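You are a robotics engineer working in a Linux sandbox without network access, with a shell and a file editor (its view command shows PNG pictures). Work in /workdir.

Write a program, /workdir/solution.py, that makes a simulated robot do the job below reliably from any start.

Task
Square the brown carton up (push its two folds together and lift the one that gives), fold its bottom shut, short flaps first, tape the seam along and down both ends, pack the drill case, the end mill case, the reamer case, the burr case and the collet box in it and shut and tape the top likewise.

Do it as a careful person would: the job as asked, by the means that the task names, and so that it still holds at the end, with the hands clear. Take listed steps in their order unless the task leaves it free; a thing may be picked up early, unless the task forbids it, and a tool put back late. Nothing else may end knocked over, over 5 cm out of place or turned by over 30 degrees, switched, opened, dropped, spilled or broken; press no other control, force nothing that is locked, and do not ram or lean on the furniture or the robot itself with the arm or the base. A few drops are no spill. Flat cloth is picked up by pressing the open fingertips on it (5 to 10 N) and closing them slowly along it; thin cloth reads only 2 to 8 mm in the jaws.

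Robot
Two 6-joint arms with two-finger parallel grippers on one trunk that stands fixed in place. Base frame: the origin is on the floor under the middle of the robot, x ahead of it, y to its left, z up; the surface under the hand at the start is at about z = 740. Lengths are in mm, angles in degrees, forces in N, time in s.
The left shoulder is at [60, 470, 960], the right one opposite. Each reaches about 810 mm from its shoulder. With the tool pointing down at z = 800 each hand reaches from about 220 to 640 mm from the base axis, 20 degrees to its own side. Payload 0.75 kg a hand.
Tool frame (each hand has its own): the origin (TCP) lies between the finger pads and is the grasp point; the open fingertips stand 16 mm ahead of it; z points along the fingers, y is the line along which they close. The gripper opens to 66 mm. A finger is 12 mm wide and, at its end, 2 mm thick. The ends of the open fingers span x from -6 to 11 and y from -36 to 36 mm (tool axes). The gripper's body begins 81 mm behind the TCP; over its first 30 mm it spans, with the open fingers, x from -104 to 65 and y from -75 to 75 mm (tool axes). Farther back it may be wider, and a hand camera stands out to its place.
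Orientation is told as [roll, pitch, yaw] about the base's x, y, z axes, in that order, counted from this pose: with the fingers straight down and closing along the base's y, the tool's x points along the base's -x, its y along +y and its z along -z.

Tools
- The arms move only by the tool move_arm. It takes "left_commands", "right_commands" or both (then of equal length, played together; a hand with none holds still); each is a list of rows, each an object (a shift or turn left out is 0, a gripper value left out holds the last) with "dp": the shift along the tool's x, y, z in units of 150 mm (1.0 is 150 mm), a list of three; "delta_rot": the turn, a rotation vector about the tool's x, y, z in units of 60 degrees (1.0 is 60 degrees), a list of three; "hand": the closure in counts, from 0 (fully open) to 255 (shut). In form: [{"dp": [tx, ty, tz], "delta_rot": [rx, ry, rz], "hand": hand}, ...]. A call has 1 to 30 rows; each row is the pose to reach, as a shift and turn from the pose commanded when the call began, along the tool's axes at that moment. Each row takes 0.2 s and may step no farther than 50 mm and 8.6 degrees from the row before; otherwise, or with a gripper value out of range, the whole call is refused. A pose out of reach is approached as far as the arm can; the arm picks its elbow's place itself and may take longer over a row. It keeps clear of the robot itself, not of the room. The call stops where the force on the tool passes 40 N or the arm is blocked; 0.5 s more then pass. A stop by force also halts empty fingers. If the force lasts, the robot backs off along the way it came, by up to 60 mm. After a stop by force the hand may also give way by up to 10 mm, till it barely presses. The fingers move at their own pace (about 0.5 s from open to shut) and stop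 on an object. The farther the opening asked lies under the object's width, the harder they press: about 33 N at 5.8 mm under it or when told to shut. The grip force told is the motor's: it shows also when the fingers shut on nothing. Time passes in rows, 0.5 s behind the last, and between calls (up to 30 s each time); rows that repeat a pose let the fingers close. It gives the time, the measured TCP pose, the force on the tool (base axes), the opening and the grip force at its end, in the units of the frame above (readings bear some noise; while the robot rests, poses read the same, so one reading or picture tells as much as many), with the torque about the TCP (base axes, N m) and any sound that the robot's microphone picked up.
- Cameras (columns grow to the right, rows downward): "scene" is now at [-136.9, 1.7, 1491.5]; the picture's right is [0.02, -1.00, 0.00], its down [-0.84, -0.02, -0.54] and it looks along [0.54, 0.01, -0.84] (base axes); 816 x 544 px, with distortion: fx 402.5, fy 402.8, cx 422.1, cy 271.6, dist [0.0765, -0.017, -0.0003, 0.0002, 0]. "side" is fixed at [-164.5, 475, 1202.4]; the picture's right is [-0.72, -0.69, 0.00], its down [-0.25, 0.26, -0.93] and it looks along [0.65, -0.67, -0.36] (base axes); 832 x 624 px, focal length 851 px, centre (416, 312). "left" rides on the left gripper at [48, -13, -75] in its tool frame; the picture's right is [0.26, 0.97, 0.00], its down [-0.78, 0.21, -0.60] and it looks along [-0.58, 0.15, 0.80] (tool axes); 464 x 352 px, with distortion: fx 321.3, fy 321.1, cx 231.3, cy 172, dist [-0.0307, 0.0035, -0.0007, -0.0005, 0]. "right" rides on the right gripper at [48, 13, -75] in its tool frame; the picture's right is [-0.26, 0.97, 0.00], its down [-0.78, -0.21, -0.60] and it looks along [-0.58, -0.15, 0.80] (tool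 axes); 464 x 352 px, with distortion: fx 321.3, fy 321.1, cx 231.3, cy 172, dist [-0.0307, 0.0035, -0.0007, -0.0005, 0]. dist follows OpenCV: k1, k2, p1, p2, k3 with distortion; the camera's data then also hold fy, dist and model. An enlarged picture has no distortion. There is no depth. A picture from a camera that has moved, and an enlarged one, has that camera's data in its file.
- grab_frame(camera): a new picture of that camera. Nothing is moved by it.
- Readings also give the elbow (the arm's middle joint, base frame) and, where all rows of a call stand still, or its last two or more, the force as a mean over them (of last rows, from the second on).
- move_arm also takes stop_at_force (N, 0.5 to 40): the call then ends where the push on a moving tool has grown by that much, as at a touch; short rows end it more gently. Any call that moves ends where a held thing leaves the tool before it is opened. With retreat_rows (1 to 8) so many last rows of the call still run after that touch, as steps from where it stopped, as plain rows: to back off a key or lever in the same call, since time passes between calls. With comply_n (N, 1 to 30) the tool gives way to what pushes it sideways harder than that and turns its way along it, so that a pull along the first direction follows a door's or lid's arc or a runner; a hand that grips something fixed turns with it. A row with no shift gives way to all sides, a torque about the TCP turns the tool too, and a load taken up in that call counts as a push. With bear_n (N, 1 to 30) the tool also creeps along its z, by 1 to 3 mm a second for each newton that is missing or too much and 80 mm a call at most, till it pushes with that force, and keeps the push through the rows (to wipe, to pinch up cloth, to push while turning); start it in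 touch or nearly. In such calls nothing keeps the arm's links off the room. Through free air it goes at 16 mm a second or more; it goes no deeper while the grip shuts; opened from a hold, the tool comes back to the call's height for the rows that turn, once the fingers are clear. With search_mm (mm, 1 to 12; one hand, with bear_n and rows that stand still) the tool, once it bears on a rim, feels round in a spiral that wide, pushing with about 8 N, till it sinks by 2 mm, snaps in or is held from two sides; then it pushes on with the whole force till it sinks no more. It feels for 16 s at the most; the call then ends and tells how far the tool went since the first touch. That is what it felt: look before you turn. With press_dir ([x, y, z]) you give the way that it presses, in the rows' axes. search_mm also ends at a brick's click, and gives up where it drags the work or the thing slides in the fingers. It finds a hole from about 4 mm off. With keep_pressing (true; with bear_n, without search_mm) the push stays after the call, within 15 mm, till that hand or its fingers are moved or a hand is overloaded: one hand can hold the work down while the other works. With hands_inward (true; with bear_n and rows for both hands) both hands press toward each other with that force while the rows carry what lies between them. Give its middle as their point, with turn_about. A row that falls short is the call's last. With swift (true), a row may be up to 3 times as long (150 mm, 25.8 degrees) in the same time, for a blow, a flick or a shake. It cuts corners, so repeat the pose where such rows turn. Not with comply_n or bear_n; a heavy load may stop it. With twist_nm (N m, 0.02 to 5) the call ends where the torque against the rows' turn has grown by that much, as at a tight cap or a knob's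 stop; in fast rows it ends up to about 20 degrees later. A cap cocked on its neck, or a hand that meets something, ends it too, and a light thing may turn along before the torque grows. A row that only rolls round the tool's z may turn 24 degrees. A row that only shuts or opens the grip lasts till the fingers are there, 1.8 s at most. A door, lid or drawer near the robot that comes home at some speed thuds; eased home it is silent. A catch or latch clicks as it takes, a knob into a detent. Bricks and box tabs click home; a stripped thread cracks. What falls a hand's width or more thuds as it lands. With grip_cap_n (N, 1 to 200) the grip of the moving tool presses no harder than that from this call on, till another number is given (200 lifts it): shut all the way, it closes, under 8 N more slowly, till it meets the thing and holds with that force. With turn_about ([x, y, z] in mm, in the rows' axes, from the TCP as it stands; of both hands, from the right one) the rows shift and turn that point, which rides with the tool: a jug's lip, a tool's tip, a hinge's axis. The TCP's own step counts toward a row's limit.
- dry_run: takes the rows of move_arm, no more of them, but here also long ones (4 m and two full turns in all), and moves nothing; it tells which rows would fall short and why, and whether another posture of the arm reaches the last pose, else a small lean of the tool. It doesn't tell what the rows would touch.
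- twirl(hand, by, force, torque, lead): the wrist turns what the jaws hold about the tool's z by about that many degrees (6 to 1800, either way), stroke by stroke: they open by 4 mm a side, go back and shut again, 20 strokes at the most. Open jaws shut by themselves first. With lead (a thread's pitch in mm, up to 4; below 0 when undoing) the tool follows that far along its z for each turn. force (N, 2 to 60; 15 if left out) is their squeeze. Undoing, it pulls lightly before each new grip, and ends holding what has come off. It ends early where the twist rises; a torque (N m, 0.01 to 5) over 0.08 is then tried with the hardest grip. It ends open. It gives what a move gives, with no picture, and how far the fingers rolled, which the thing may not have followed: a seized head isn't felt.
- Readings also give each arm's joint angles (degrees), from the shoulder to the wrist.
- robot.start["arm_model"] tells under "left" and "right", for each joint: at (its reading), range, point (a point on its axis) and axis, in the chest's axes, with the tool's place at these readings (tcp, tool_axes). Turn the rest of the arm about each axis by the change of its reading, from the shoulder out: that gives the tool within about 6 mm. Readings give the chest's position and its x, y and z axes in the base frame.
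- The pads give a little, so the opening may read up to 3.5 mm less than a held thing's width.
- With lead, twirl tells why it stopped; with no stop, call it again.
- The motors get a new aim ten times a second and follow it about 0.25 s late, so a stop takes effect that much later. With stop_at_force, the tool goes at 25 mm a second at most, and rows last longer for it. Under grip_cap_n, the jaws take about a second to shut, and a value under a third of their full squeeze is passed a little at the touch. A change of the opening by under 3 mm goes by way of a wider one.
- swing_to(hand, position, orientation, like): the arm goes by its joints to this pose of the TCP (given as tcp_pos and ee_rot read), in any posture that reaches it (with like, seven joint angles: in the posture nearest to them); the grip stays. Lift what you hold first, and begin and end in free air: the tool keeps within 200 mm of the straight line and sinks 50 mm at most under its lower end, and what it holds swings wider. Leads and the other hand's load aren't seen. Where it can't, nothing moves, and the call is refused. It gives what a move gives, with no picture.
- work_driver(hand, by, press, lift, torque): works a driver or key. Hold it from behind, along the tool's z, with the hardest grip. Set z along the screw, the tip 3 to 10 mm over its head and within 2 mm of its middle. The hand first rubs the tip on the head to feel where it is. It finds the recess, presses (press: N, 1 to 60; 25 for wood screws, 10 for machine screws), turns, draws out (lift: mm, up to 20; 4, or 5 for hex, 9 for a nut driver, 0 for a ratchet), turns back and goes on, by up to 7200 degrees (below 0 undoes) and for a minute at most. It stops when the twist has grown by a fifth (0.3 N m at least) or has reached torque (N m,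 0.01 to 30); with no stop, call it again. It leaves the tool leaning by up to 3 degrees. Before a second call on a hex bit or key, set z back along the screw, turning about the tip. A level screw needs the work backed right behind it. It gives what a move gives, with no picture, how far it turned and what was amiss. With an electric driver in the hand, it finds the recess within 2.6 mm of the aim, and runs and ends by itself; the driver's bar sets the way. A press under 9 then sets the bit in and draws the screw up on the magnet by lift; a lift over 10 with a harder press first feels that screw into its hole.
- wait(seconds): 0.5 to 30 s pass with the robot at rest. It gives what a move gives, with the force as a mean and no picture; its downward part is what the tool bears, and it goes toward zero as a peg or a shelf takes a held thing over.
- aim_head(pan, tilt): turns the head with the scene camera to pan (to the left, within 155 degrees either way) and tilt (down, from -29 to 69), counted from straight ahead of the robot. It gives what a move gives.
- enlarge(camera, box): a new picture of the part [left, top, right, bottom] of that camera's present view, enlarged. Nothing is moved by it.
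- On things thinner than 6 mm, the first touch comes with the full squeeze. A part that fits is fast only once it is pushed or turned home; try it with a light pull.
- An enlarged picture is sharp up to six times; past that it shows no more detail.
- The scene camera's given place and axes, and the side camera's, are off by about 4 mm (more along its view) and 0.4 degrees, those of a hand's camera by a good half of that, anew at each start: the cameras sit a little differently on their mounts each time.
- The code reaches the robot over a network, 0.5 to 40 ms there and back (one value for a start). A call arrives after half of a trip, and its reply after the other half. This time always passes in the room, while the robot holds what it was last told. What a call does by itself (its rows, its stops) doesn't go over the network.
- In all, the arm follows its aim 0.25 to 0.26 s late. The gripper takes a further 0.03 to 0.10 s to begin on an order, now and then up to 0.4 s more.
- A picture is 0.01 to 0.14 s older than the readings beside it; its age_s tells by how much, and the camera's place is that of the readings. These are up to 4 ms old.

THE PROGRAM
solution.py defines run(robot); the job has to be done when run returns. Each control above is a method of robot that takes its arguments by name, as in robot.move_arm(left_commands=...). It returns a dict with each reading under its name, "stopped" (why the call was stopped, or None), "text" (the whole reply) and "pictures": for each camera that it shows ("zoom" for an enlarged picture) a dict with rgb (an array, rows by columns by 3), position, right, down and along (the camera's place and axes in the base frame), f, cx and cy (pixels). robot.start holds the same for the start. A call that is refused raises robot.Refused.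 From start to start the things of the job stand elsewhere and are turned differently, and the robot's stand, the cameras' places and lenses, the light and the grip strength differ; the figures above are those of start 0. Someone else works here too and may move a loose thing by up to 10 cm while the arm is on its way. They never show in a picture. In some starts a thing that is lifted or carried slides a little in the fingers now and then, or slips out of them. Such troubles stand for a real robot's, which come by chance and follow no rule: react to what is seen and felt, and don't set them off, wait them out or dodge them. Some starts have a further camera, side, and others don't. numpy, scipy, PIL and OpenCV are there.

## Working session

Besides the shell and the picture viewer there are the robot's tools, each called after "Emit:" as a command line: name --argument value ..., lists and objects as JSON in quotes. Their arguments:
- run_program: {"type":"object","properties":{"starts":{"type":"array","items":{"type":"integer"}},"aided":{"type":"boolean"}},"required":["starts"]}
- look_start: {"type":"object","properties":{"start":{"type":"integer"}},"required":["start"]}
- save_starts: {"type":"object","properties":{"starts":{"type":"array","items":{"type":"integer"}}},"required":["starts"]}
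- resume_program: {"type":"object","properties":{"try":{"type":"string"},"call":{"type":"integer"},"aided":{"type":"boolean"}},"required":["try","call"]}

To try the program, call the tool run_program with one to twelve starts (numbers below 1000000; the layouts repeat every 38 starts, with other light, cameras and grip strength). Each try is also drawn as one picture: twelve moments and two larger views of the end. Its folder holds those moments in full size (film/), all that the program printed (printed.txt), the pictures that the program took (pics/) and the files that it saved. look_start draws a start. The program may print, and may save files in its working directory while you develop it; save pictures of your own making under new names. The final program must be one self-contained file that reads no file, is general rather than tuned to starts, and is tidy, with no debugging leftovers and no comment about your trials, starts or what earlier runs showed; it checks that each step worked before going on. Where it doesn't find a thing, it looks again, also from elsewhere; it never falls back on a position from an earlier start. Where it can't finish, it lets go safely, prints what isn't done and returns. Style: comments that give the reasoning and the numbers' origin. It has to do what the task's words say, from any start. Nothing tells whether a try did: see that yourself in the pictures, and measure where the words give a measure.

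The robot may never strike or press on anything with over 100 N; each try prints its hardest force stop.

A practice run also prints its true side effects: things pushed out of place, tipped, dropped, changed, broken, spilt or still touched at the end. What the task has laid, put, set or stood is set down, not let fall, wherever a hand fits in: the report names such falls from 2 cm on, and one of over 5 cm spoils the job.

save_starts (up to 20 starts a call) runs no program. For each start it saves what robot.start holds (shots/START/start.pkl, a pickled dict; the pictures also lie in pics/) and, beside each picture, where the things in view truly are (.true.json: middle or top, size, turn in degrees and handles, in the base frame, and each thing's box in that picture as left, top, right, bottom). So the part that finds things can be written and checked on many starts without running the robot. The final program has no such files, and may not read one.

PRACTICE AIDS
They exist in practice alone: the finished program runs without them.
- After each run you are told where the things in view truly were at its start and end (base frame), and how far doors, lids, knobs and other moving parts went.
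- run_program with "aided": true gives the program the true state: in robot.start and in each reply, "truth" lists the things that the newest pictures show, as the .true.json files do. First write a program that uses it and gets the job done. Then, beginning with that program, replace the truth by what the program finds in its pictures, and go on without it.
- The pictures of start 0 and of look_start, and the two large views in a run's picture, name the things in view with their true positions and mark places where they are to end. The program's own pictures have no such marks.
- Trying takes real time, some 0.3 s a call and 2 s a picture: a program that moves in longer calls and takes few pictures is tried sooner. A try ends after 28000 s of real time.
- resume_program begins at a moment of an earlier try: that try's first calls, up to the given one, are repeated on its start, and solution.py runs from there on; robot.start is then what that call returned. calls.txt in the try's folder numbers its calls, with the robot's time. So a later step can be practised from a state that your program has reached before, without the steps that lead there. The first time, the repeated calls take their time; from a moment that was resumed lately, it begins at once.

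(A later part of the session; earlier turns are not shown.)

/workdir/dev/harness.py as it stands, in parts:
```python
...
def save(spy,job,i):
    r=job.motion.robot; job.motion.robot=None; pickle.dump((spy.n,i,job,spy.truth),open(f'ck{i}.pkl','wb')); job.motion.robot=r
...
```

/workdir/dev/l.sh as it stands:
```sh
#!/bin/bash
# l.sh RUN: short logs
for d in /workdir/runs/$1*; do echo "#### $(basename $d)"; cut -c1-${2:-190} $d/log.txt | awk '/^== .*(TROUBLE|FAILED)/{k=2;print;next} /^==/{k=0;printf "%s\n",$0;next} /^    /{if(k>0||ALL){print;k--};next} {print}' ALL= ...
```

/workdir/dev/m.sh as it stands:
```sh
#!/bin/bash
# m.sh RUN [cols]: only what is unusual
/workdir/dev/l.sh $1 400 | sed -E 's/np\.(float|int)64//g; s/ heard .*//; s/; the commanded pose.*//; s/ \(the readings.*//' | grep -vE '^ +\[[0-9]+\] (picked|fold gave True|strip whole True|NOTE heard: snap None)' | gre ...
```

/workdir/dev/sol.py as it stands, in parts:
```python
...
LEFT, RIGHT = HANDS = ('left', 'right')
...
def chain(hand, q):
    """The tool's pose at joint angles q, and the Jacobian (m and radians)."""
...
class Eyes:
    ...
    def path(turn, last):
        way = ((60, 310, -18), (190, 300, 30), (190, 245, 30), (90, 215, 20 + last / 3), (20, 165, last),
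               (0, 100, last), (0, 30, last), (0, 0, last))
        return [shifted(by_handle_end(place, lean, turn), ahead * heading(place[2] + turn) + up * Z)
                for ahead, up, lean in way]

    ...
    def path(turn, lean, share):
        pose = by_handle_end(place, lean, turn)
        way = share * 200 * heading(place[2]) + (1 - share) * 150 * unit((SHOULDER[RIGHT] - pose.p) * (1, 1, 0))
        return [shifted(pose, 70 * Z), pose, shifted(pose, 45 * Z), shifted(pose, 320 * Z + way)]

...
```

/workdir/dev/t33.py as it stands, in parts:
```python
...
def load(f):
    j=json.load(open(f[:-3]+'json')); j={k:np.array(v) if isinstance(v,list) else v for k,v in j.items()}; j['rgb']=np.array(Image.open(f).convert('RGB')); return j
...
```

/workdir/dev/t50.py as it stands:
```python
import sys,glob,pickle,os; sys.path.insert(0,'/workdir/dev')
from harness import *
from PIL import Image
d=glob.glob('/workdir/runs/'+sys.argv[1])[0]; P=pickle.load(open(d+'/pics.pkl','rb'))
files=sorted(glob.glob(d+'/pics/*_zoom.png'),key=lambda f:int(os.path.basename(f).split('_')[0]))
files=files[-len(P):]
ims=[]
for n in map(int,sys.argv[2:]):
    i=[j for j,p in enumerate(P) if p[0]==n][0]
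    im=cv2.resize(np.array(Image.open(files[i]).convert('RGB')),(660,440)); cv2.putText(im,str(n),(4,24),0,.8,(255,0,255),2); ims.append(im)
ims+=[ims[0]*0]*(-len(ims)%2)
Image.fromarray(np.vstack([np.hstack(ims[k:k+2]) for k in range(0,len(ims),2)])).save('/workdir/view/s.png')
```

Emit:
run_program --starts '[114,126,127,128,131,132]' --aided true

```text
start 114: the program ran to its end; ended at 1165 s after 536 calls; force stops 1, the hardest at 40 N; side effects: none; picture: runs/109_start114/film.png
truly, at the start (base frame, mm): brown carton middle [445.0, -277.0, 742.0], turned -82.0 degrees; drill case middle [347.0, -48.0, 751.0], turned 27.0 degrees; brown carton inside top [404.0, -283.0, 818.0], turned -82.0 degrees; end mill case middle [417.0, 79.0, 752.0], turned -27.0 degrees; reamer case middle [510.0, -49.0, 753.0], turned 66.0 degrees; burr case middle [599.0, 130.0, 750.0], turned 26.0 degrees; collet box middle [475.0, 209.0, 764.0], turned -87.0 degrees; brown carton left wall middle [442.0, -252.0, 748.0], turned to 2.0 degrees (shut 90.0, open 0.0); brown carton left top flap middle [523.0, -241.0, 748.0], turned to 0.0 degrees (shut 90.0, open 0.0); brown carton front top flap middle [531.0, -265.0, 742.0], turned to 0.0 degrees (shut 90.0, open 0.0); brown carton back wall middle [466.0, -426.0, 751.0], turned to 178.0 degrees (shut 90.0, open 0.0); brown carton back top flap middle [552.0, -414.0, 751.0], turned to 0.0 degrees (shut 90.0, open 0.0); brown carton left bottom flap middle [360.0, -264.0, 748.0], turned to 0.0 degrees (shut 90.0, open 0.0); brown carton front bottom flap middle [360.0, -289.0, 742.0], turned to 0.0 degrees (shut 90.0, open 0.0); brown carton right wall middle [470.0, -451.0, 744.0], turned to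 2.0 degrees (shut 90.0, open 0.0); brown carton back bottom flap middle [381.0, -438.0, 751.0], turned to 0.0 degrees (shut 90.0, open 0.0)
truly, at the end (base frame, mm): brown carton middle [435.0, -48.0, 790.0], turned -41.0 degrees; drill case middle [430.0, -136.0, 758.0], turned 47.0 degrees; brown carton inside top [385.0, -107.0, 748.0], turned -41.0 degrees; end mill case middle [349.0, -70.0, 759.0], turned 52.0 degrees; reamer case middle [385.0, -106.0, 757.0], turned -129.0 degrees; burr case middle [369.0, -124.0, 780.0], turned -131.0 degrees; collet box middle [414.0, -77.0, 793.0], turned 138.0 degrees; brown carton left wall middle [308.0, -42.0, 790.0], turned to 89.0 degrees (shut 90.0, open 0.0); brown carton left top flap middle [308.0, -42.0, 872.0], turned to 0.0 degrees (shut 90.0, open 0.0); brown carton left bottom flap middle [338.0, -66.0, 745.0], turned to 89.8 degrees (shut 90.0, open 0.0); brown carton back wall middle [337.0, -167.0, 790.0], turned to 91.0 degrees (shut 90.0, open 0.0); brown carton back bottom flap middle [361.0, -138.0, 742.0], turned to 90.1 degrees (shut 90.0, open 0.0); brown carton front bottom flap middle [410.0, -78.0, 742.0], turned to 90.2 degrees (shut 90.0, open 0.0); brown carton back top flap middle [313.0, -194.0, 850.0], turned to -72.3 degrees (shut 90.0, open 0.0); brown carton front top flap middle [458.0, -21.0, 852.0], turned to -68.7 degrees (shut 90.0, open 0.0); brown carton right bottom flap middle [434.0, -149.0, 745.0], turned to 89.8 degrees (shut 90.0, open 0.0)
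truly, parts that move: brown carton left wall turns from 90 (shut) to 0 (open) degrees: 2 at the start, 2 to 97.6 on the way, 89 at the end; brown carton left top flap turns from 90 (shut) to 0 (open) degrees: 0 at the start, 0 to 0 on the way, 0 at the end; brown carton front top flap turns from 90 (shut) to 0 (open) degrees: 0 at the start, -121.1 to 1.5 on the way, -68.7 at the end; brown carton back wall turns from 90 (shut) to 0 (open) degrees: 178 at the start, 82.4 to 178 on the way, 91 at the end; brown carton back top flap turns from 90 (shut) to 0 (open) degrees: 0 at the start, -126.1 to 3.8 on the way, -72.3 at the end; brown carton left bottom flap turns from 90 (shut) to 0 (open) degrees: 0 at the start, 0 to 161.2 on the way, 89.8 at the end; brown carton front bottom flap turns from 90 (shut) to 0 (open) degrees: 0 at the start, -0.1 to 90.5 on the way, 90.2 at the end; brown carton right wall turns from 90 (shut) to 0 (open) degrees: 2 at the start, 2 to 97.6 on the way, 89 at the end

start 126: the program ran to its end; ended at 1479 s after 686 calls; force stops 0; side effects: none; picture: runs/109_start126/film.png
truly, at the start (base frame, mm): brown carton middle [361.0, -253.0, 742.0], turned -76.0 degrees; drill case middle [337.0, 134.0, 751.0], turned 165.0 degrees; brown carton inside top [320.0, -263.0, 818.0], turned -76.0 degrees; end mill case middle [420.0, 43.0, 752.0], turned -163.0 degrees; reamer case middle [420.0, -83.0, 753.0], turned 34.0 degrees; burr case middle [546.0, -131.0, 750.0], turned 123.0 degrees; collet box middle [576.0, 10.0, 764.0], turned -116.0 degrees; brown carton back wall middle [397.0, -398.0, 751.0], turned to 178.0 degrees (shut 90.0, open 0.0); brown carton right wall middle [403.0, -423.0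, 744.0], turned to 2.0 degrees (shut 90.0, open 0.0); brown carton back bottom flap middle [313.0, -419.0, 751.0], turned to 0.0 degrees (shut 90.0, open 0.0); brown carton back top flap middle [481.0, -378.0, 751.0], turned to 0.0 degrees (shut 90.0, open 0.0); brown carton right bottom flap middle [323.0, -442.0, 744.0], turned to -0.0 degrees (shut 90.0, open 0.0); brown carton right top flap middle [483.0, -403.0, 744.0], turned to -0.0 degrees (shut 90.0, open 0.0); brown carton left wall middle [355.0, -228.0, 748.0], turned to 2.0 degrees (shut 90.0, open 0.0); brown carton front bottom flap middle [277.0, -273.0, 742.0], turned to 0.0 degrees (shut 90.0, open 0.0); brown carton front top flap middle [445.0, -232.0, 742.0], turned to 0.0 degrees (shut 90.0, open 0.0)
truly, at the end (base frame, mm): brown carton middle [429.0, -44.0, 790.0], turned -40.0 degrees; drill case middle [425.0, -130.0, 758.0], turned 51.0 degrees; brown carton inside top [379.0, -103.0, 748.0], turned -40.0 degrees; end mill case middle [341.0, -64.0, 759.0], turned -128.0 degrees; reamer case middle [383.0, -97.0, 756.0], turned -130.0 degrees; burr case middle [367.0, -121.0, 779.0], turned -130.0 degrees; collet box middle [412.0, -69.0, 793.0], turned -41.0 degrees; brown carton right top flap middle [428.0, -146.0, 834.0], turned to 90.0 degrees (shut 90.0, open 0.0); brown carton back top flap middle [357.0, -135.0, 838.0], turned to 90.0 degrees (shut 90.0, open 0.0); brown carton back wall middle [332.0, -164.0, 790.0], turned to 91.5 degrees (shut 90.0, open 0.0); brown carton right wall middle [458.0, -170.0, 790.0], turned to 88.5 degrees (shut 90.0, open 0.0); blue tape gun middle [521.0, -664.0, 769.0], turned 10.0 degrees
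truly, parts that move: brown carton back wall turns from 90 (shut) to 0 (open) degrees: 178 at the start, 82.9 to 178 on the way, 91.5 at the end; brown carton right wall turns from 90 (shut) to 0 (open) degrees: 2 at the start, 2 to 97.1 on the way, 88.5 at the end; brown carton back bottom flap turns from 90 (shut) to 0 (open) degrees: 0 at the start, -0.1 to 90.5 on the way, 90 at the end; brown carton back top flap turns from 90 (shut) to 0 (open) degrees: 0 at the start, -125.9 to 90.3 on the way, 90 at the end; brown carton right bottom flap turns from 90 (shut) to 0 (open) degrees: -0 at the start, -0 to 164.1 on the way, 89.7 at the end; brown carton right top flap turns from 90 (shut) to 0 (open) degrees: -0 at the start, -0 to 148 on the way, 90 at the end; brown carton left wall turns from 90 (shut) to 0 (open) degrees: 2 at the start, 2 to 97.1 on the way, 88.5 at the end; brown carton front bottom flap turns from 90 (shut) to 0 (open) degrees: 0 at the start, -0.4 to 90.5 on the way, 90 at the end

start 127: the program ran to its end; ended at 1010 s after 469 calls; force stops 0; side effects: none; picture: runs/109_start127/film.png
truly, at the start (base frame, mm): brown carton middle [478.0, -107.0, 742.0], turned -84.0 degrees; drill case middle [403.0, 89.0, 751.0], turned 82.0 degrees; brown carton inside top [437.0, -112.0, 818.0], turned -84.0 degrees; end mill case middle [324.0, 167.0, 752.0], turned 100.0 degrees; reamer case middle [610.0, 237.0, 753.0], turned 149.0 degrees; burr case middle [625.0, 97.0, 750.0], turned 157.0 degrees; collet box middle [530.0, 125.0, 764.0], turned -106.0 degrees; brown carton left bottom flap middle [394.0, -91.0, 748.0], turned to 0.0 degrees (shut 90.0, open 0.0); brown carton front bottom flap middle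 [393.0, -116.0, 742.0], turned to 0.0 degrees (shut 90.0, open 0.0); brown carton back bottom flap middle [409.0, -265.0, 751.0], turned to 0.0 degrees (shut 90.0, open 0.0); brown carton left wall middle [476.0, -82.0, 748.0], turned to 2.0 degrees (shut 90.0, open 0.0); brown carton right bottom flap middle [416.0, -290.0, 744.0], turned to -0.0 degrees (shut 90.0, open 0.0); brown carton back wall middle [495.0, -256.0, 751.0], turned to 178.0 degrees (shut 90.0, open 0.0); brown carton right wall middle [498.0, -281.0, 744.0], turned to 2.0 degrees (shut 90.0, open 0.0); brown carton left top flap middle [557.0, -73.0, 748.0], turned to 0.0 degrees (shut 90.0, open 0.0); brown carton front top flap middle [564.0, -97.0, 742.0], turned to 0.0 degrees (shut 90.0, open 0.0)
truly, at the end (base frame, mm): brown carton middle [430.0, -46.0, 790.0], turned -40.0 degrees; drill case middle [430.0, -127.0, 758.0], turned -130.0 degrees; brown carton inside top [381.0, -104.0, 748.0], turned -40.0 degrees; end mill case middle [342.0, -56.0, 759.0], turned -127.0 degrees; reamer case middle [389.0, -93.0, 757.0], turned -130.0 degrees; burr case middle [369.0, -121.0, 780.0], turned -129.0 degrees; collet box middle [415.0, -66.0, 793.0], turned 50.0 degrees; brown carton left wall middle [303.0, -40.0, 790.0], turned to 89.2 degrees (shut 90.0, open 0.0); brown carton left top flap middle [303.0, -40.0, 872.0], turned to 0.0 degrees (shut 90.0, open 0.0); brown carton left bottom flap middle [333.0, -64.0, 745.0], turned to 89.8 degrees (shut 90.0, open 0.0); brown carton front bottom flap middle [405.0, -75.0, 742.0], turned to 90.2 degrees (shut 90.0, open 0.0); brown carton back bottom flap middle [357.0, -135.0, 742.0], turned to 90.1 degrees (shut 90.0, open 0.0);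 brown carton back wall middle [333.0, -165.0, 790.0], turned to 90.8 degrees (shut 90.0, open 0.0); brown carton front top flap middle [453.0, -18.0, 850.0], turned to -71.1 degrees (shut 90.0, open 0.0); brown carton back top flap middle [309.0, -193.0, 848.0], turned to -75.1 degrees (shut 90.0, open 0.0); brown carton right bottom flap middle [430.0, -146.0, 745.0], turned to 89.8 degrees (shut 90.0, open 0.0)
truly, parts that move: brown carton left bottom flap turns from 90 (shut) to 0 (open) degrees: 0 at the start, 0 to 162.6 on the way, 89.8 at the end; brown carton front bottom flap turns from 90 (shut) to 0 (open) degrees: 0 at the start, -0.6 to 90.7 on the way, 90.2 at the end; brown carton back bottom flap turns from 90 (shut) to 0 (open) degrees: 0 at the start, -1.5 to 90.6 on the way, 90.1 at the end; brown carton left wall turns from 90 (shut) to 0 (open) degrees: 2 at the start, 2 to 97.7 on the way, 89.2 at the end; brown carton right bottom flap turns from 90 (shut) to 0 (open) degrees: -0 at the start, -0 to 165.7 on the way, 89.8 at the end; brown carton back wall turns from 90 (shut) to 0 (open) degrees: 178 at the start, 82.3 to 178 on the way, 90.8 at the end; brown carton right wall turns from 90 (shut) to 0 (open) degrees: 2 at the start, 2 to 97.7 on the way, 89.2 at the end; brown carton left top flap turns from 90 (shut) to 0 (open) degrees: 0 at the start, 0 to 0 on the way, 0 at the end

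start 128: the program ran to its end; ended at 1457 s after 676 calls; force stops 0; side effects: none; picture: runs/109_start128/film.png
truly, at the start (base frame, mm): drill case middle [406.0, 50.0, 751.0], turned 152.0 degrees; brown carton inside top [413.0, -240.0, 818.0], turned -96.0 degrees; end mill case middle [505.0, -48.0, 752.0], turned 89.0 degrees; reamer case middle [535.0, 193.0, 753.0], turned 3.0 degrees; burr case middle [346.0, -102.0, 750.0], turned 171.0 degrees; collet box middle [589.0, 91.0, 764.0], turned 158.0 degrees; brown carton back wall middle [439.0, -394.0, 751.0], turned to 178.0 degrees (shut 90.0, open 0.0); brown carton back bottom flap middle [353.0, -385.0, 751.0], turned to 0.0 degrees (shut 90.0, open 0.0); brown carton right wall middle [436.0, -419.0, 744.0], turned to 2.0 degrees (shut 90.0, open 0.0); brown carton right bottom flap middle [354.0, -410.0, 744.0], turned to -0.0 degrees (shut 90.0, open 0.0); brown carton back top flap middle [525.0, -403.0, 751.0], turned to 0.0 degrees (shut 90.0, open 0.0); brown carton right top flap middle [518.0, -428.0, 744.0], turned to -0.0 degrees (shut 90.0, open 0.0); brown carton front bottom flap middle [370.0, -236.0, 742.0], turned to 0.0 degrees (shut 90.0, open 0.0); brown carton left wall middle [458.0, -220.0, 748.0], turned to 2.0 degrees (shut 90.0, open 0.0); brown carton left bottom flap middle [376.0, -211.0, 748.0], turned to 0.0 degrees (shut 90.0, open 0.0); blue tape gun middle [445.0, -637.0, 769.0], turned 11.0 degrees
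truly, at the end (base frame, mm): brown carton middle [436.0, -37.0, 790.0], turned -39.0 degrees; drill case middle [430.0, -126.0, 758.0], turned -130.0 degrees; brown carton inside top [387.0, -96.0, 748.0], turned -39.0 degrees; end mill case middle [349.0, -56.0, 759.0], turned -128.0 degrees; reamer case middle [385.0, -93.0, 756.0], turned 51.0 degrees; burr case middle [366.0, -121.0, 779.0], turned -129.0 degrees; collet box middle [409.0, -72.0, 793.0], turned 51.0 degrees; brown carton right top flap middle [438.0, -140.0, 834.0], turned to 90.0 degrees (shut 90.0, open 0.0); brown carton back top flap middle [368.0, -130.0, 838.0], turned to 90.1 degrees (shut 90.0, open 0.0); blue tape gun middle [456.0, -632.0, 769.0], turned 11.0 degrees; brown carton back wall middle [344.0, -160.0, 790.0], turned to 92.6 degrees (shut 90.0, open 0.0); brown carton right wall middle [469.0, -163.0, 790.0], turned to 87.4 degrees (shut 90.0, open 0.0)
truly, parts that move: brown carton back wall turns from 90 (shut) to 0 (open) degrees: 178 at the start, 81.9 to 178 on the way, 92.6 at the end; brown carton back bottom flap turns from 90 (shut) to 0 (open) degrees: 0 at the start, -1.5 to 90.4 on the way, 90 at the end; brown carton right wall turns from 90 (shut) to 0 (open) degrees: 2 at the start, 2 to 98.1 on the way, 87.4 at the end; brown carton right bottom flap turns from 90 (shut) to 0 (open) degrees: -0 at the start, -0 to 163.9 on the way, 89.7 at the end; brown carton back top flap turns from 90 (shut) to 0 (open) degrees: 0 at the start, -123.6 to 90.3 on the way, 90.1 at the end; brown carton right top flap turns from 90 (shut) to 0 (open) degrees: -0 at the start, -0 to 148 on the way, 90 at the end; brown carton front bottom flap turns from 90 (shut) to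 0 (open) degrees: 0 at the start, -0.2 to 90.4 on the way, 90 at the end; brown carton left wall turns from 90 (shut) to 0 (open) degrees: 2 at the start, 2 to 98.1 on the way, 87.4 at the end

start 131: the program ran to its end; ended at 499 s after 219 calls; force stops 0; side effects: none; picture: runs/109_start131/film.png
truly, at the start (base frame, mm): brown carton middle [530.0, -196.0, 742.0], turned -93.0 degrees; drill case middle [374.0, -118.0, 751.0], turned 95.0 degrees; brown carton inside top [488.0, -194.0, 818.0], turned -93.0 degrees; end mill case middle [479.0, 5.0, 752.0], turned -20.0 degrees; reamer case middle [341.0, 156.0, 753.0], turned 20.0 degrees; burr case middle [461.0, 152.0, 750.0], turned 0.0 degrees; collet box middle [378.0, -15.0, 764.0], turned -66.0 degrees; brown carton back bottom flap middle [438.0, -342.0, 751.0], turned to 0.0 degrees (shut 90.0, open 0.0); brown carton front bottom flap middle [444.0, -192.0, 742.0], turned to 0.0 degrees (shut 90.0, open 0.0); brown carton left bottom flap middle [449.0, -167.0, 748.0], turned to 0.0 degrees (shut 90.0, open 0.0); brown carton right bottom flap middle [440.0, -367.0, 744.0], turned to -0.0 degrees (shut 90.0, open 0.0); brown carton back wall middle [524.0, -346.0, 751.0], turned to 178.0 degrees (shut 90.0, open 0.0); brown carton left wall middle [531.0, -171.0, 748.0], turned to 2.0 degrees (shut 90.0, open 0.0); brown carton left top flap middle [614.0, -174.0, 748.0], turned to 0.0 degrees (shut 90.0, open 0.0); brown carton back top flap middle [610.0, -349.0, 751.0], turned to 0.0 degrees (shut 90.0, open 0.0); brown carton front top flap middle [617.0, -200.0, 742.0], turned to 0.0 degrees (shut 90.0, open 0.0)
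truly, at the end (base frame, mm): brown carton middle [316.0, -151.0, 864.0], turned -39.0 degrees; drill case middle [338.0, 206.0, 751.0], turned -91.0 degrees; brown carton inside top [365.0, -91.0, 906.0], turned -39.0 degrees; end mill case middle [426.0, 211.0, 752.0], turned 90.0 degrees; reamer case middle [575.0, 206.0, 753.0], turned -90.0 degrees; burr case middle [500.0, 221.0, 750.0], turned -94.0 degrees; collet box middle [501.0, 138.0, 764.0], turned 91.0 degrees; brown carton left wall middle [301.0, -42.0, 864.0], turned to 73.6 degrees (shut 90.0, open 0.0); brown carton left top flap middle [301.0, -42.0, 782.0], turned to 0.0 degrees (shut 90.0, open 0.0); brown carton left bottom flap middle [301.0, -42.0, 946.0], turned to 0.0 degrees (shut 90.0, open 0.0); brown carton back wall middle [442.0, -63.0, 864.0], turned to 106.4 degrees (shut 90.0, open 0.0); brown carton front top flap middle [317.0, -150.0, 778.0], turned to 0.7 degrees (shut 90.0, open 0.0); brown carton front bottom flap middle [317.0, -151.0, 950.0], turned to 0.2 degrees (shut 90.0, open 0.0); brown carton back top flap middle [442.0, -63.0, 778.0], turned to 0.0 degrees (shut 90.0, open 0.0); brown carton back bottom flap middle [442.0, -63.0, 950.0], turned to 0.0 degrees (shut 90.0, open 0.0); brown carton right wall middle [458.0, -171.0, 864.0], turned to 73.6 degrees (shut 90.0, open 0.0)
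truly, parts that move: brown carton back bottom flap turns from 90 (shut) to 0 (open) degrees: 0 at the start, 0 to 0 on the way, 0 at the end; brown carton front bottom flap turns from 90 (shut) to 0 (open) degrees: 0 at the start, 0 to 0.2 on the way, 0.2 at the end; brown carton left bottom flap turns from 90 (shut) to 0 (open) degrees: 0 at the start, 0 to 0 on the way, 0 at the end; brown carton right bottom flap turns from 90 (shut) to 0 (open) degrees: -0 at the start, -0 to -0 on the way, -0 at the end; brown carton back wall turns from 90 (shut) to 0 (open) degrees: 178 at the start, 83.1 to 178 on the way, 106.4 at the end; brown carton left wall turns from 90 (shut) to 0 (open) degrees: 2 at the start, 2 to 96.9 on the way, 73.6 at the end; brown carton left top flap turns from 90 (shut) to 0 (open) degrees: 0 at the start, 0 to 0 on the way, 0 at the end; brown carton back top flap turns from 90 (shut) to 0 (open) degrees: 0 at the start, 0 to 0 on the way, 0 at the end

start 132: the program ran to its end; ended at 1410 s after 655 calls; force stops 0; side effects: none; picture: runs/109_start132/film.png
truly, at the start (base frame, mm): brown carton middle [495.0, -174.0, 742.0], turned -109.0 degrees; drill case middle [352.0, -23.0, 751.0], turned 94.0 degrees; brown carton inside top [455.0, -160.0, 818.0], turned -109.0 degrees; end mill case middle [338.0, 88.0, 752.0], turned 157.0 degrees; reamer case middle [495.0, 15.0, 753.0], turned 116.0 degrees; burr case middle [310.0, 193.0, 750.0], turned 17.0 degrees; collet box middle [612.0, 48.0, 764.0], turned 38.0 degrees; brown carton back bottom flap middle [365.0, -288.0, 751.0], turned to 0.0 degrees (shut 90.0, open 0.0); brown carton back wall middle [447.0, -316.0, 751.0], turned to 178.0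 degrees (shut 90.0, open 0.0); brown carton right bottom flap middle [361.0, -313.0, 744.0], turned to -0.0 degrees (shut 90.0, open 0.0); brown carton front bottom flap middle [413.0, -146.0, 742.0], turned to 0.0 degrees (shut 90.0, open 0.0); brown carton left bottom flap middle [425.0, -124.0, 748.0], turned to 0.0 degrees (shut 90.0, open 0.0); brown carton left wall middle [503.0, -150.0, 748.0], turned to 2.0 degrees (shut 90.0, open 0.0); brown carton back top flap middle [529.0, -344.0, 751.0], turned to 0.0 degrees (shut 90.0, open 0.0); brown carton front top flap middle [577.0, -202.0, 742.0], turned to 0.0 degrees (shut 90.0, open 0.0); brown carton left top flap middle [581.0, -177.0, 748.0], turned to 0.0 degrees (shut 90.0, open 0.0)
truly, at the end (base frame, mm): brown carton middle [433.0, -31.0, 790.0], turned -40.0 degrees; drill case middle [428.0, -123.0, 758.0], turned -130.0 degrees; brown carton inside top [384.0, -90.0, 748.0], turned -40.0 degrees; end mill case middle [347.0, -55.0, 759.0], turned -129.0 degrees; reamer case middle [385.0, -90.0, 756.0], turned -128.0 degrees; burr case middle [372.0, -110.0, 779.0], turned 53.0 degrees; collet box middle [415.0, -57.0, 793.0], turned 140.0 degrees; blue tape gun middle [399.0, -519.0, 769.0], turned 21.0 degrees; brown carton right top flap middle [434.0, -134.0, 834.0], turned to 90.0 degrees (shut 90.0, open 0.0); brown carton back top flap middle [364.0, -123.0, 838.0], turned to 90.2 degrees (shut 90.0, open 0.0); brown carton back wall middle [339.0, -153.0, 790.0], turned to 92.5 degrees (shut 90.0, open 0.0); brown carton right wall middle [464.0, -157.0, 790.0], turned to 87.5 degrees (shut 90.0, open 0.0)
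truly, parts that move: brown carton back bottom flap turns from 90 (shut) to 0 (open) degrees: 0 at the start, -1.5 to 90.4 on the way, 90 at the end; brown carton back wall turns from 90 (shut) to 0 (open) degrees: 178 at the start, 81.4 to 178 on the way, 92.5 at the end; brown carton right bottom flap turns from 90 (shut) to 0 (open) degrees: -0 at the start, -0 to 161.1 on the way, 89.7 at the end; brown carton front bottom flap turns from 90 (shut) to 0 (open) degrees: 0 at the start, -0.4 to 90.4 on the way, 90 at the end; brown carton left bottom flap turns from 90 (shut) to 0 (open) degrees: 0 at the start, 0 to 162.8 on the way, 89.7 at the end; brown carton left wall turns from 90 (shut) to 0 (open) degrees: 2 at the start, 2 to 98.6 on the way, 87.5 at the end; brown carton back top flap turns from 90 (shut) to 0 (open) degrees: 0 at the start, -126.5 to 90.3 on the way, 90.2 at the end; brown carton front top flap turns from 90 (shut) to 0 (open) degrees: 0 at the start, -122.1 to 90.3 on the way, 90.3 at the end
```

```bash
cd /workdir/dev; ./m.sh 109 150 | grep -v "^\[" | grep -v "held thing left the tool$" | grep -v "rip, snap\|snap, rip" | sed -E 's/[bflr]bf=[^ ]* //g' | cut -c1-170
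```

```text
#### 109_start114
== [128] 1 make room t=300 cpu=62
  [211] fold_short_flaps [328.0, -167.0, 864.0] -42.0 90 ftf=-0 rtf=-0 rw=87.3 m21
  [235] fold_long_flaps [340.0, -172.0, 864.0] -36.0 90 bw=90.9 ftf=-0.3 ltf=0 lw=89.1 rw=89.1 m20
  [249] grip [-58.8 -17.5  -1.1] 55
== [308] 4 fold and tape its bottom t=708 cpu=128
  [359] NOTE  stopped in row 6 (left hand): the force on the tool passed its limit at 40 N
  at pack:1941 > f:101 > pick:1846 > move:381 > follow:378
Trying to pack the drill case: stopped in row 6 (left hand): the force on the tool passed its limit at 40 N
== [360] TROUBLE t=825 cpu=151
    [426.0, 0.0, 790.0] -88.0 90 ftf=-68.8 ltf=0 lw=89 rw=89
    true [349.4  -3.6 790.1] yaw -88.1 up [-0.  0.  1.] th 89.0 | seen [345.3  -3.2  92.5   1.2 838.   -1.5   0.5 -69.5 -68.1]
  at pack:1941 > f:101 > pick:1846 > move:381 > follow:378
== [480] TROUBLE t=1049 cpu=199
    [426.0, 2.0, 790.0] -88.0 90 btf=-72.3 bw=91 ftf=-68.7 ltf=0 lw=89 rbf=89.9
    true [349.4  -1.6 790.1] yaw -88.2 up [-0.  0.  1.] th 89.0 | seen [346.8  -0.5  92.7   1.  838.   -0.8   0.  -73.8 -70.6]
  [510] centred; off -1.8 [392.0, -2.0, 794.0] 0
  [526] NOTE left hand out of reach, approached as far as the arm can: row 10 (row 10: the arm would meet the robot's body; short by  None
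  at seal:2320 > set_straight:2396 > leave:2356 > both:384 > follow:378
Trying to fold and tape its top: a pose was out of reach.
== [527] TROUBLE t=1153 cpu=232
    [435.0, -48.0, 790.0] -41.0 90 bw=91 ltf=0 lw=89 rtf=-0 rw=89
    true [ 385.7 -107.8  790. ] yaw -40.4 up [-0. -0.  1.] th 89.0 | seen [346.5  -0.1  92.4   0.7 838.   -0.2  -0.7 -70.4 -69.6]
  [530] NOTE left hand out of reach, approached as far as the arm can: row 2 (row 2: the arm would meet the robot's body; short by 12 None
Withdrawing: a pose was out of reach.
== [531] TROUBLE t=1160 cpu=232
    [435.0, -48.0, 790.0] -41.0 90 btf=-72.3 bw=91 ftf=-68.7 ltf=0 lw=89 rbf=89.8
    true [ 385.8 -107.7  790.1] yaw -40.4 up [-0.  0.  1.] th 89.0 | seen [346.5  -0.1  92.4   0.7 838.   -0.2  -0.7 -70.4 -69.6]
  [534] NOTE left hand out of reach, approached as far as the arm can: row 2 (row 2: the arm would meet the robot's body; short by 13 None
Withdrawing: a pose was out of reach.
== [535] TROUBLE t=1164 cpu=233
    [435.0, -48.0, 790.0] -41.0 90 btf=-72.3 bw=91 ftf=-68.7 ltf=0 lw=89 rbf=89.8
    true [ 385.8 -107.7  790.1] yaw -40.4 up [-0.  0.  1.] th 89.0 | seen [346.5  -0.1  92.4   0.7 838.   -0.2  -0.7 -70.4 -69.6]
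== [536] FAILED t=1164 cpu=233
    [435.0, -48.0, 790.0] -41.0 90 btf=-72.3 bw=91 ftf=-68.7 ltf=0 lw=89 rbf=89.8
    true [ 385.8 -107.7  790.1] yaw -40.4 up [-0.  0.  1.] th 89.0 | seen [346.5  -0.1  92.4   0.7 838.   -0.2  -0.7 -70.4 -69.6]
#### 109_start126
  at clear_table:1922 > improve:1909 > f:101 > pick:1846 > move:381
== [85] TROUBLE t=201 cpu=40
    [361.0, -253.0, 742.0] -76.0 0 btf=0 bw=178 ftf=0 ltf=0 lw=2 rw=2
    true [ 379.  -325.5  746.3] yaw -76.2 up [ 1.   0.2 -0. ] th 2.0 | seen [ 385.6 -321.9  -74.5]
== [173] 1 make room t=389 cpu=80
  [243] fold_short_flaps [321.0, -167.0, 864.0] -42.0 90 ftf=0.4 rtf=-0 rw=87.3 m21
  [267] fold_long_flaps [332.0, -170.0, 864.0] -34.0 90 bw=91.3 ftf=-0.2 ltf=0 lw=88.7 rw=88.7 m20
  [281] grip [-56.7 -17.5  -3.9] 54
== [344] 4 fold and tape its bottom t=758 cpu=136
  [496] centred; off -1.7 [401.0, -11.0, 794.0] 0
  at seal:2322 > f:101 > fold_short_flaps:2083
Trying to fold and tape its top: a short flap did not go down inside.
== [526] TROUBLE t=1158 cpu=234
    [429.0, -55.0, 790.0] -41.0 90 bw=91.4 ltf=136.5 lw=88.6 rtf=121.3 rw=88.6
    true [ 380.  -114.5  790. ] yaw -40.8 up [0. 0. 1.] th 88.6 | seen [ 384.3 -107.8  139.4    1.1  838.    15.8   -2.1  -73.6  -72.9]
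  [548] fold_short_flaps [426.0, -51.0, 790.0] -41.0 90 btf=-72 bw=91.4 rtf=89.9 rw=88.6 m18
  [607] fold_long_flaps [429.0, -45.0, 790.0] -40.0 90 btf=90.3 bw=91.4 ftf=90.3 ltf=90 lw=88.6 rtf=90 m18
  [621] grip [-59.  -17.5  -6.8] 53
== [686] 12 fold and tape its top t=1479 cpu=280
#### 109_start127
== [113] 1 make room t=263 cpu=50
  [185] fold_short_flaps [328.0, -157.0, 864.0] -41.0 90 ftf=0.4 rtf=-0 rw=87.3 m21
  [210] fold_long_flaps [342.0, -159.0, 864.0] -35.0 90 bw=90.8 ftf=0.2 ltf=0 lw=89.2 rw=89.2 m20
  [223] grip [-56.1 -17.5  -3.7] 46
== [283] 4 fold and tape its bottom t=637 cpu=106
  [444] centred; off -0.9 [412.0, -3.0, 793.0] 0
  [459] NOTE left hand out of reach, approached as far as the arm can: row 10 (row 10: the arm would meet the robot's body; short by  None
  at seal:2320 > set_straight:2396 > leave:2356 > both:384 > follow:378
Trying to fold and tape its top: a pose was out of reach.
== [460] TROUBLE t=998 cpu=186
    [430.0, -46.0, 790.0] -40.0 90 bw=90.8 ltf=0 lw=89.2 rtf=-0 rw=89.2
    true [ 381.3 -105.3  790. ] yaw -39.9 up [0. 0. 1.] th 89.2 | seen [366.2  -6.2  89.3   0.6 838.   -0.6  -0.9 -77.7 -70.5]
  [463] NOTE left hand out of reach, approached as far as the arm can: row 2 (row 2: the arm would meet the robot's body; short by 12 None
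Withdrawing: a pose was out of reach.
== [464] TROUBLE t=1006 cpu=186
    [430.0, -46.0, 790.0] -40.0 90 btf=-75.1 bw=90.8 ftf=-71.1 ltf=0 lw=89.2 rbf=89.8
    true [ 381.3 -105.4  790.1] yaw -39.9 up [-0.  0.  1.] th 89.2 | seen [366.2  -6.2  89.3   0.6 838.   -0.6  -0.9 -77.7 -70.5]
  [467] NOTE left hand out of reach, approached as far as the arm can: row 2 (row 2: the arm would meet the robot's body; short by 12 None
Withdrawing: a pose was out of reach.
== [468] TROUBLE t=1010 cpu=186
    [430.0, -46.0, 790.0] -40.0 90 btf=-75.1 bw=90.8 ftf=-71.1 ltf=0 lw=89.2 rbf=89.8
    true [ 381.3 -105.4  790.1] yaw -39.9 up [-0.  0.  1.] th 89.2 | seen [366.2  -6.2  89.3   0.6 838.   -0.6  -0.9 -77.7 -70.5]
== [469] FAILED t=1010 cpu=186
    [430.0, -46.0, 790.0] -40.0 90 btf=-75.1 bw=90.8 ftf=-71.1 ltf=0 lw=89.2 rbf=89.8
    true [ 381.3 -105.4  790.1] yaw -39.9 up [-0.  0.  1.] th 89.2 | seen [366.2  -6.2  89.3   0.6 838.   -0.6  -0.9 -77.7 -70.5]
#### 109_start128
== [149] 1 make room t=343 cpu=70
  [233] fold_short_flaps [333.0, -166.0, 864.0] -41.0 90 ftf=0.4 rtf=-0 rw=87.3 m21
  [258] fold_long_flaps [346.0, -168.0, 864.0] -36.0 90 bw=92.6 ftf=-0.4 ltf=0 lw=87.4 rw=87.4 m20
  [272] grip [-59.1 -17.5  -1.3] 55
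== [332] 4 fold and tape its bottom t=748 cpu=134
  [486] centred; off -3.1 [390.0, -8.0, 793.0] 0
  at seal:2322 > f:101 > fold_short_flaps:2083
Trying to fold and tape its top: a short flap did not go down inside.
== [515] TROUBLE t=1131 cpu=227
    [437.0, -45.0, 790.0] -39.0 90 bw=92.5 ltf=135.8 lw=87.5 rtf=103.5 rw=87.5
    true [ 390.6 -106.   789.9] yaw -39.7 up [ 0. -0.  1.] th 87.5 | seen [ 382.5 -108.3  138.5    2.5  838.    10.7   -3.2  -71.   -69.3]
  [537] fold_short_flaps [435.0, -41.0, 790.0] -40.0 90 btf=-70.6 bw=92.6 rtf=90 rw=87.4 m18
  [596] fold_long_flaps [436.0, -37.0, 790.0] -39.0 90 btf=90.3 bw=92.6 ftf=90.3 ltf=90 lw=87.4 rtf=90 m18
  [610] grip [-60.1 -17.5  -1.7] 55
== [676] 12 fold and tape its top t=1456 cpu=277
#### 109_start131
  at clear_table:1922 > improve:1909 > f:101 > pick:1831 > aim_at:1826
Trying to make room: the drill case has been moved.
== [134] TROUBLE t=319 cpu=65
    [530.0, -196.0, 742.0] -93.0 0 btf=0 bw=178 ftf=0 ltf=0 lw=2 rbf=-0
    true [ 527.1 -270.9  746.3] yaw -92.4 up [ 1. -0.  0.] th 2.0 | seen [ 522.8 -272.3  -91.6]
== [162] 1 make room t=373 cpu=78
  [209] NOTE left hand out of reach, approached as far as the arm can: row 16 (row 16: the arm would meet the robot's body; short by  None
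  at stand_up:2062 > both:384 > follow:378 > send:354 > act:299
Trying to stand it bottom up: a pose was out of reach.
== [210] TROUBLE t=488 cpu=87
    [316.0, -151.0, 864.0] -39.0 90 bw=106.4 ftf=0.7 ltf=0 lw=73.6 rtf=-0 rw=73.6
    true [ 379.3 -106.7  864. ] yaw -39.1 up [ 0.  0. -1.] th 73.6 | seen [ 387.9 -185.6  -90.5   14.5]
  [213] NOTE left hand out of reach, approached as far as the arm can: row 2 (row 2: the arm would meet the robot's body; short by 12 None
Withdrawing: a pose was out of reach.
== [214] TROUBLE t=494 cpu=87
    [316.0, -151.0, 864.0] -39.0 90 btf=0 bw=106.4 ftf=0.7 ltf=0 lw=73.6 rw=73.6
    true [ 379.2 -106.9  864. ] yaw -39.2 up [-0. -0. -1.] th 73.6 | seen [ 387.9 -185.6  -90.5   14.5]
  [217] NOTE left hand out of reach, approached as far as the arm can: row 2 (row 2: the arm would meet the robot's body; short by 11 None
Withdrawing: a pose was out of reach.
== [218] TROUBLE t=499 cpu=87
    [316.0, -151.0, 864.0] -39.0 90 btf=0 bw=106.4 ftf=0.7 ltf=0 lw=73.6 rw=73.6
    true [ 379.2 -106.9  864. ] yaw -39.2 up [-0. -0. -1.] th 73.6 | seen [ 387.9 -185.6  -90.5   14.5]
== [219] FAILED t=499 cpu=87
    [316.0, -151.0, 864.0] -39.0 90 btf=0 bw=106.4 ftf=0.7 ltf=0 lw=73.6 rw=73.6
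    true [ 379.2 -106.9  864. ] yaw -39.2 up [-0. -0. -1.] th 73.6 | seen [ 387.9 -185.6  -90.5   14.5]
#### 109_start132
== [131] 1 make room t=309 cpu=59
  [226] fold_short_flaps [323.0, -159.0, 864.0] -42.0 90 ftf=0.2 rtf=-0 rw=87.3 m21
  [250] fold_long_flaps [332.0, -162.0, 864.0] -37.0 90 bw=92.4 ftf=0.2 ltf=0 lw=87.5 rw=87.5 m21
  [264] grip [-49.7 -17.5  -2.4] 55
== [331] 4 fold and tape its bottom t=744 cpu=124
  [481] centred; off -0.6 [394.0, 3.0, 793.0] 0
  [518] fold_short_flaps [430.0, -38.0, 790.0] -41.0 90 btf=-72.4 bw=92.5 rtf=89.9 rw=87.5 m17
  [577] fold_long_flaps [433.0, -31.0, 790.0] -40.0 90 btf=90.3 bw=92.5 ftf=90.3 ltf=90 lw=87.5 rtf=90.1 m18
  [591] grip [-55.8 -17.5  -1.4] 55
== [655] 12 fold and tape its top t=1410 cpu=253
```

```bash
cd /workdir/dev; sed -n '2356p;2062p' sol.py; sed -n 14,60p ../src/e_paths.py; python3 - <<'EOF'
import sys; sys.path.insert(0,'/workdir/dev')
import pickle
from harness import *
for d,ns in (('114',(527,531,535)),('127',(460,464,468)),('131',(210,214,218))):
    P=pickle.load(open(f'/workdir/runs/109_start{d}/pics.pkl','rb'))
    for n,cam,now,q in P:
        if n in ns:
            L=chain(LEFT,q['left'])[0]; R=chain(RIGHT,q['right'])[0]
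            print(d,n,q['left'],L.p,L.R[:,2]*100,'|',q['right'],R.p)
EOF
grep -h "out of reach, appro" ../runs/109*/log.txt | cut -c1-200 | head -3; grep -l "robot's body" ../runs/*/log.txt
```

```text
        motion.both(*(standing_up(middle, FOLDING.yaw, 90, *how) for how in ((10, 0), (0, 3), (0, 20))), step=8)
        self.motion.both(*(turning_over(middle + 4 * Z, yaw, 0, gap=gap) for gap in (3, 25)), step=8)
PACKING = Carton(352, 0, 92, 0, UPRIGHT, (0, 0, -70, -70))

FLAT = lattice((-175, 175), (-123, 123), (0, 10), 35)       # points of the flat carton


def pressing_flat(place, height=0, push=0):
    """The open jaws on the middle of the flat carton, which is 12 mm thick there."""
    return tip_at(vec(*place[:2], TABLE + 12 + height), rot(Z, place[2] + 90) @ DOWN, -push * Z)


SLIDE = 13                                  # room for a fingertip beside each fold


def squaring(place, angle, push=0, inward=0):
    """The left hand against the flat carton's left fold and the right hand on its right one,
    which has risen on an arc by `angle` (2 when flat). They push together along the diagonal,
    and the right one also `inward` along its wall. The carton has first been slid against the
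    left. At a lean of 24 a finger's edge is nearly upright, and bears on the crease itself."""
    way, middle = heading(place[2]), vec(*place[:2], TABLE)
    fold = middle - ((LONG + SHORT) / 2 + SLIDE) * way
    wall = way * cos(angle) + Z * sin(angle)
    corner = fold + LONG * way + 3.5 * Z + SHORT * wall
    diagonal = unit(corner - fold)
    left = leaning(way, np.interp(angle, [10, 40, 90], [25, 40, 46]), -90)
    right = leaning(-way, np.interp(angle, [10, 35, 90, 135], [24, 36, 42, 28]), 90)
    return (tip_at(fold + Z, left, 0.9 * push * (diagonal @ way) * way - 3 * Z),
            tip_at(corner, right, -push * diagonal - inward * wall))


def beside_folds(place, height, push=0):
    """Both hands' fingertips `height` over the table, clear of the flat carton's folds."""
    left, right = (pose._replace(p=pose.p + (TABLE + 2 + height - tip_of(pose)[2]) * Z, push=-push * Z)
                   for pose in squaring(place, 0))
    return left, right._replace(p=right.p + 2 * SLIDE * heading(place[2]))


def holding(middle, yaw, roll, pitch, push=0, gap=0):
    """Both hands pressing on the middles of the short walls. The right fingertips are a pivot;
    the open left jaws, which lie across at `roll` 0, turn the carton about its length. The left
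    fingers point `pitch` away from the side that is uppermost at roll 0."""
    along = heading(yaw)
    jaws = rot(along, roll) @ heading(yaw - 90)
    fingers = -along * cos(pitch) - np.cross(jaws, along) * sin(pitch)
    reach = (LONG / 2 + 3 + gap) * along
    return (tip_at(middle + reach, axes(fingers, jaws), -push * along),
            tip_at(middle - reach, leaning(heading(90 + 0.45 * (yaw - 90)), 68), push * along))

114 527 [ 77.8  35.3 108.4  70.9 -33.7 -42. ] [274.  -23.6 815.8] [ 64.7 -51.4 -56.3] | [  10.    54.8   74.8   67.7   84.8 -131.1] [ 497.4 -205.7  822.9]
114 531 [ 77.8  35.1 108.6  70.9 -33.8 -42. ] [274.1 -22.8 816.8] [ 64.9 -51.3 -56.2] | [ -11.2  -13.5   99.3   65.4   93.  -121.2] [ 373.  -346.9 1204. ]
114 535 [ 77.8  35.  108.6  70.9 -33.8 -42. ] [274.2 -23.1 817.7] [ 64.9 -51.4 -56.1] | [ -11.3  -15.2   99.5   67.2  101.7 -113.4] [ 335.6 -341.  1215.5]
127 460 [ 76.7  35.2 109.   69.  -29.4 -44.9] [270.6 -22.7 806.5] [ 59.6 -52.9 -60.4] | [   9.6   54.5   75.8   71.6   83.3 -133.7] [ 506.9 -203.3  828.4]
127 464 [ 76.8  35.  109.2  68.9 -29.5 -44.9] [269.9 -22.4 807.6] [ 59.6 -53.1 -60.2] | [ -11.8  -12.8   99.1   69.3   91.8 -123.3] [ 381.8 -346.2 1214.3]
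127 468 [ 76.8  34.9 109.2  68.9 -29.5 -44.9] [269.9 -22.6 808.5] [ 59.7 -53.2 -60.1] | [ -12.1  -15.4  101.    71.   100.1 -115.8] [ 340.8 -339.8 1221.6]
131 210 [ 79.4  43.6 114.8  32.1 -73.5  75.2] [258.2 -34.9 863.9] [ 65.9 -75.1   3.5] | [  12.9   46.1   80.3   63.4   83.4 -127.3] [ 473.6 -193.   861.5]
131 214 [ 79.4  43.5 115.   32.1 -73.6  75.2] [258.1 -34.1 864.2] [ 65.9 -75.1   3.5] | [  -8.2  -14.7  100.4   61.5   89.1 -120.2] [ 373.4 -337.6 1193. ]
131 218 [ 79.5  43.4 115.   32.1 -73.6  75.2] [257.2 -34.6 865.1] [ 65.8 -75.2   3.7] | [  -8.9  -15.    99.8   62.8   97.7 -112.7] [ 344.7 -336.2 1199.8]
  [526] NOTE left hand out of reach, approached as far as the arm can: row 10 (row 10: the arm would meet the robot's body; short by  None
  [530] NOTE left hand out of reach, approached as far as the arm can: row 2 (row 2: the arm would meet the robot's body; short by 12 None
  [534] NOTE left hand out of reach, approached as far as the arm can: row 2 (row 2: the arm would meet the robot's body; short by 13 None
../runs/050_start34/log.txt
../runs/072_start61/log.txt
../runs/109_start114/log.txt
../runs/109_start127/log.txt
../runs/109_start131/log.txt
```

```bash
cd /workdir/dev; python3 t50.py 109_start127 460 468; cp ../view/s.png ../view/a.png; python3 - <<'EOF'
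from PIL import Image
import glob
ims=[Image.open(sorted(glob.glob(f'/workdir/runs/109_start{d}/film/*'))[-1]).convert('RGB') for d in ('127','131')]
print([sorted(glob.glob(f'/workdir/runs/109_start{d}/film/*'))[-3:] for d in ('127',)])
ims=[Image.open(f'/workdir/runs/109_start{d}/film.png').convert('RGB').crop((0,600,640,1000)) for d in ('127','131')]
o=Image.new('RGB',(1280,400)); o.paste(ims[0],(0,0)); o.paste(ims[1],(640,0)); o.save('/workdir/view/s.png')
EOF
```

```text
[['/workdir/runs/109_start127/film/09_807s.png', '/workdir/runs/109_start127/film/10_896s.png', '/workdir/runs/109_start127/film/11_1010s.png']]
```

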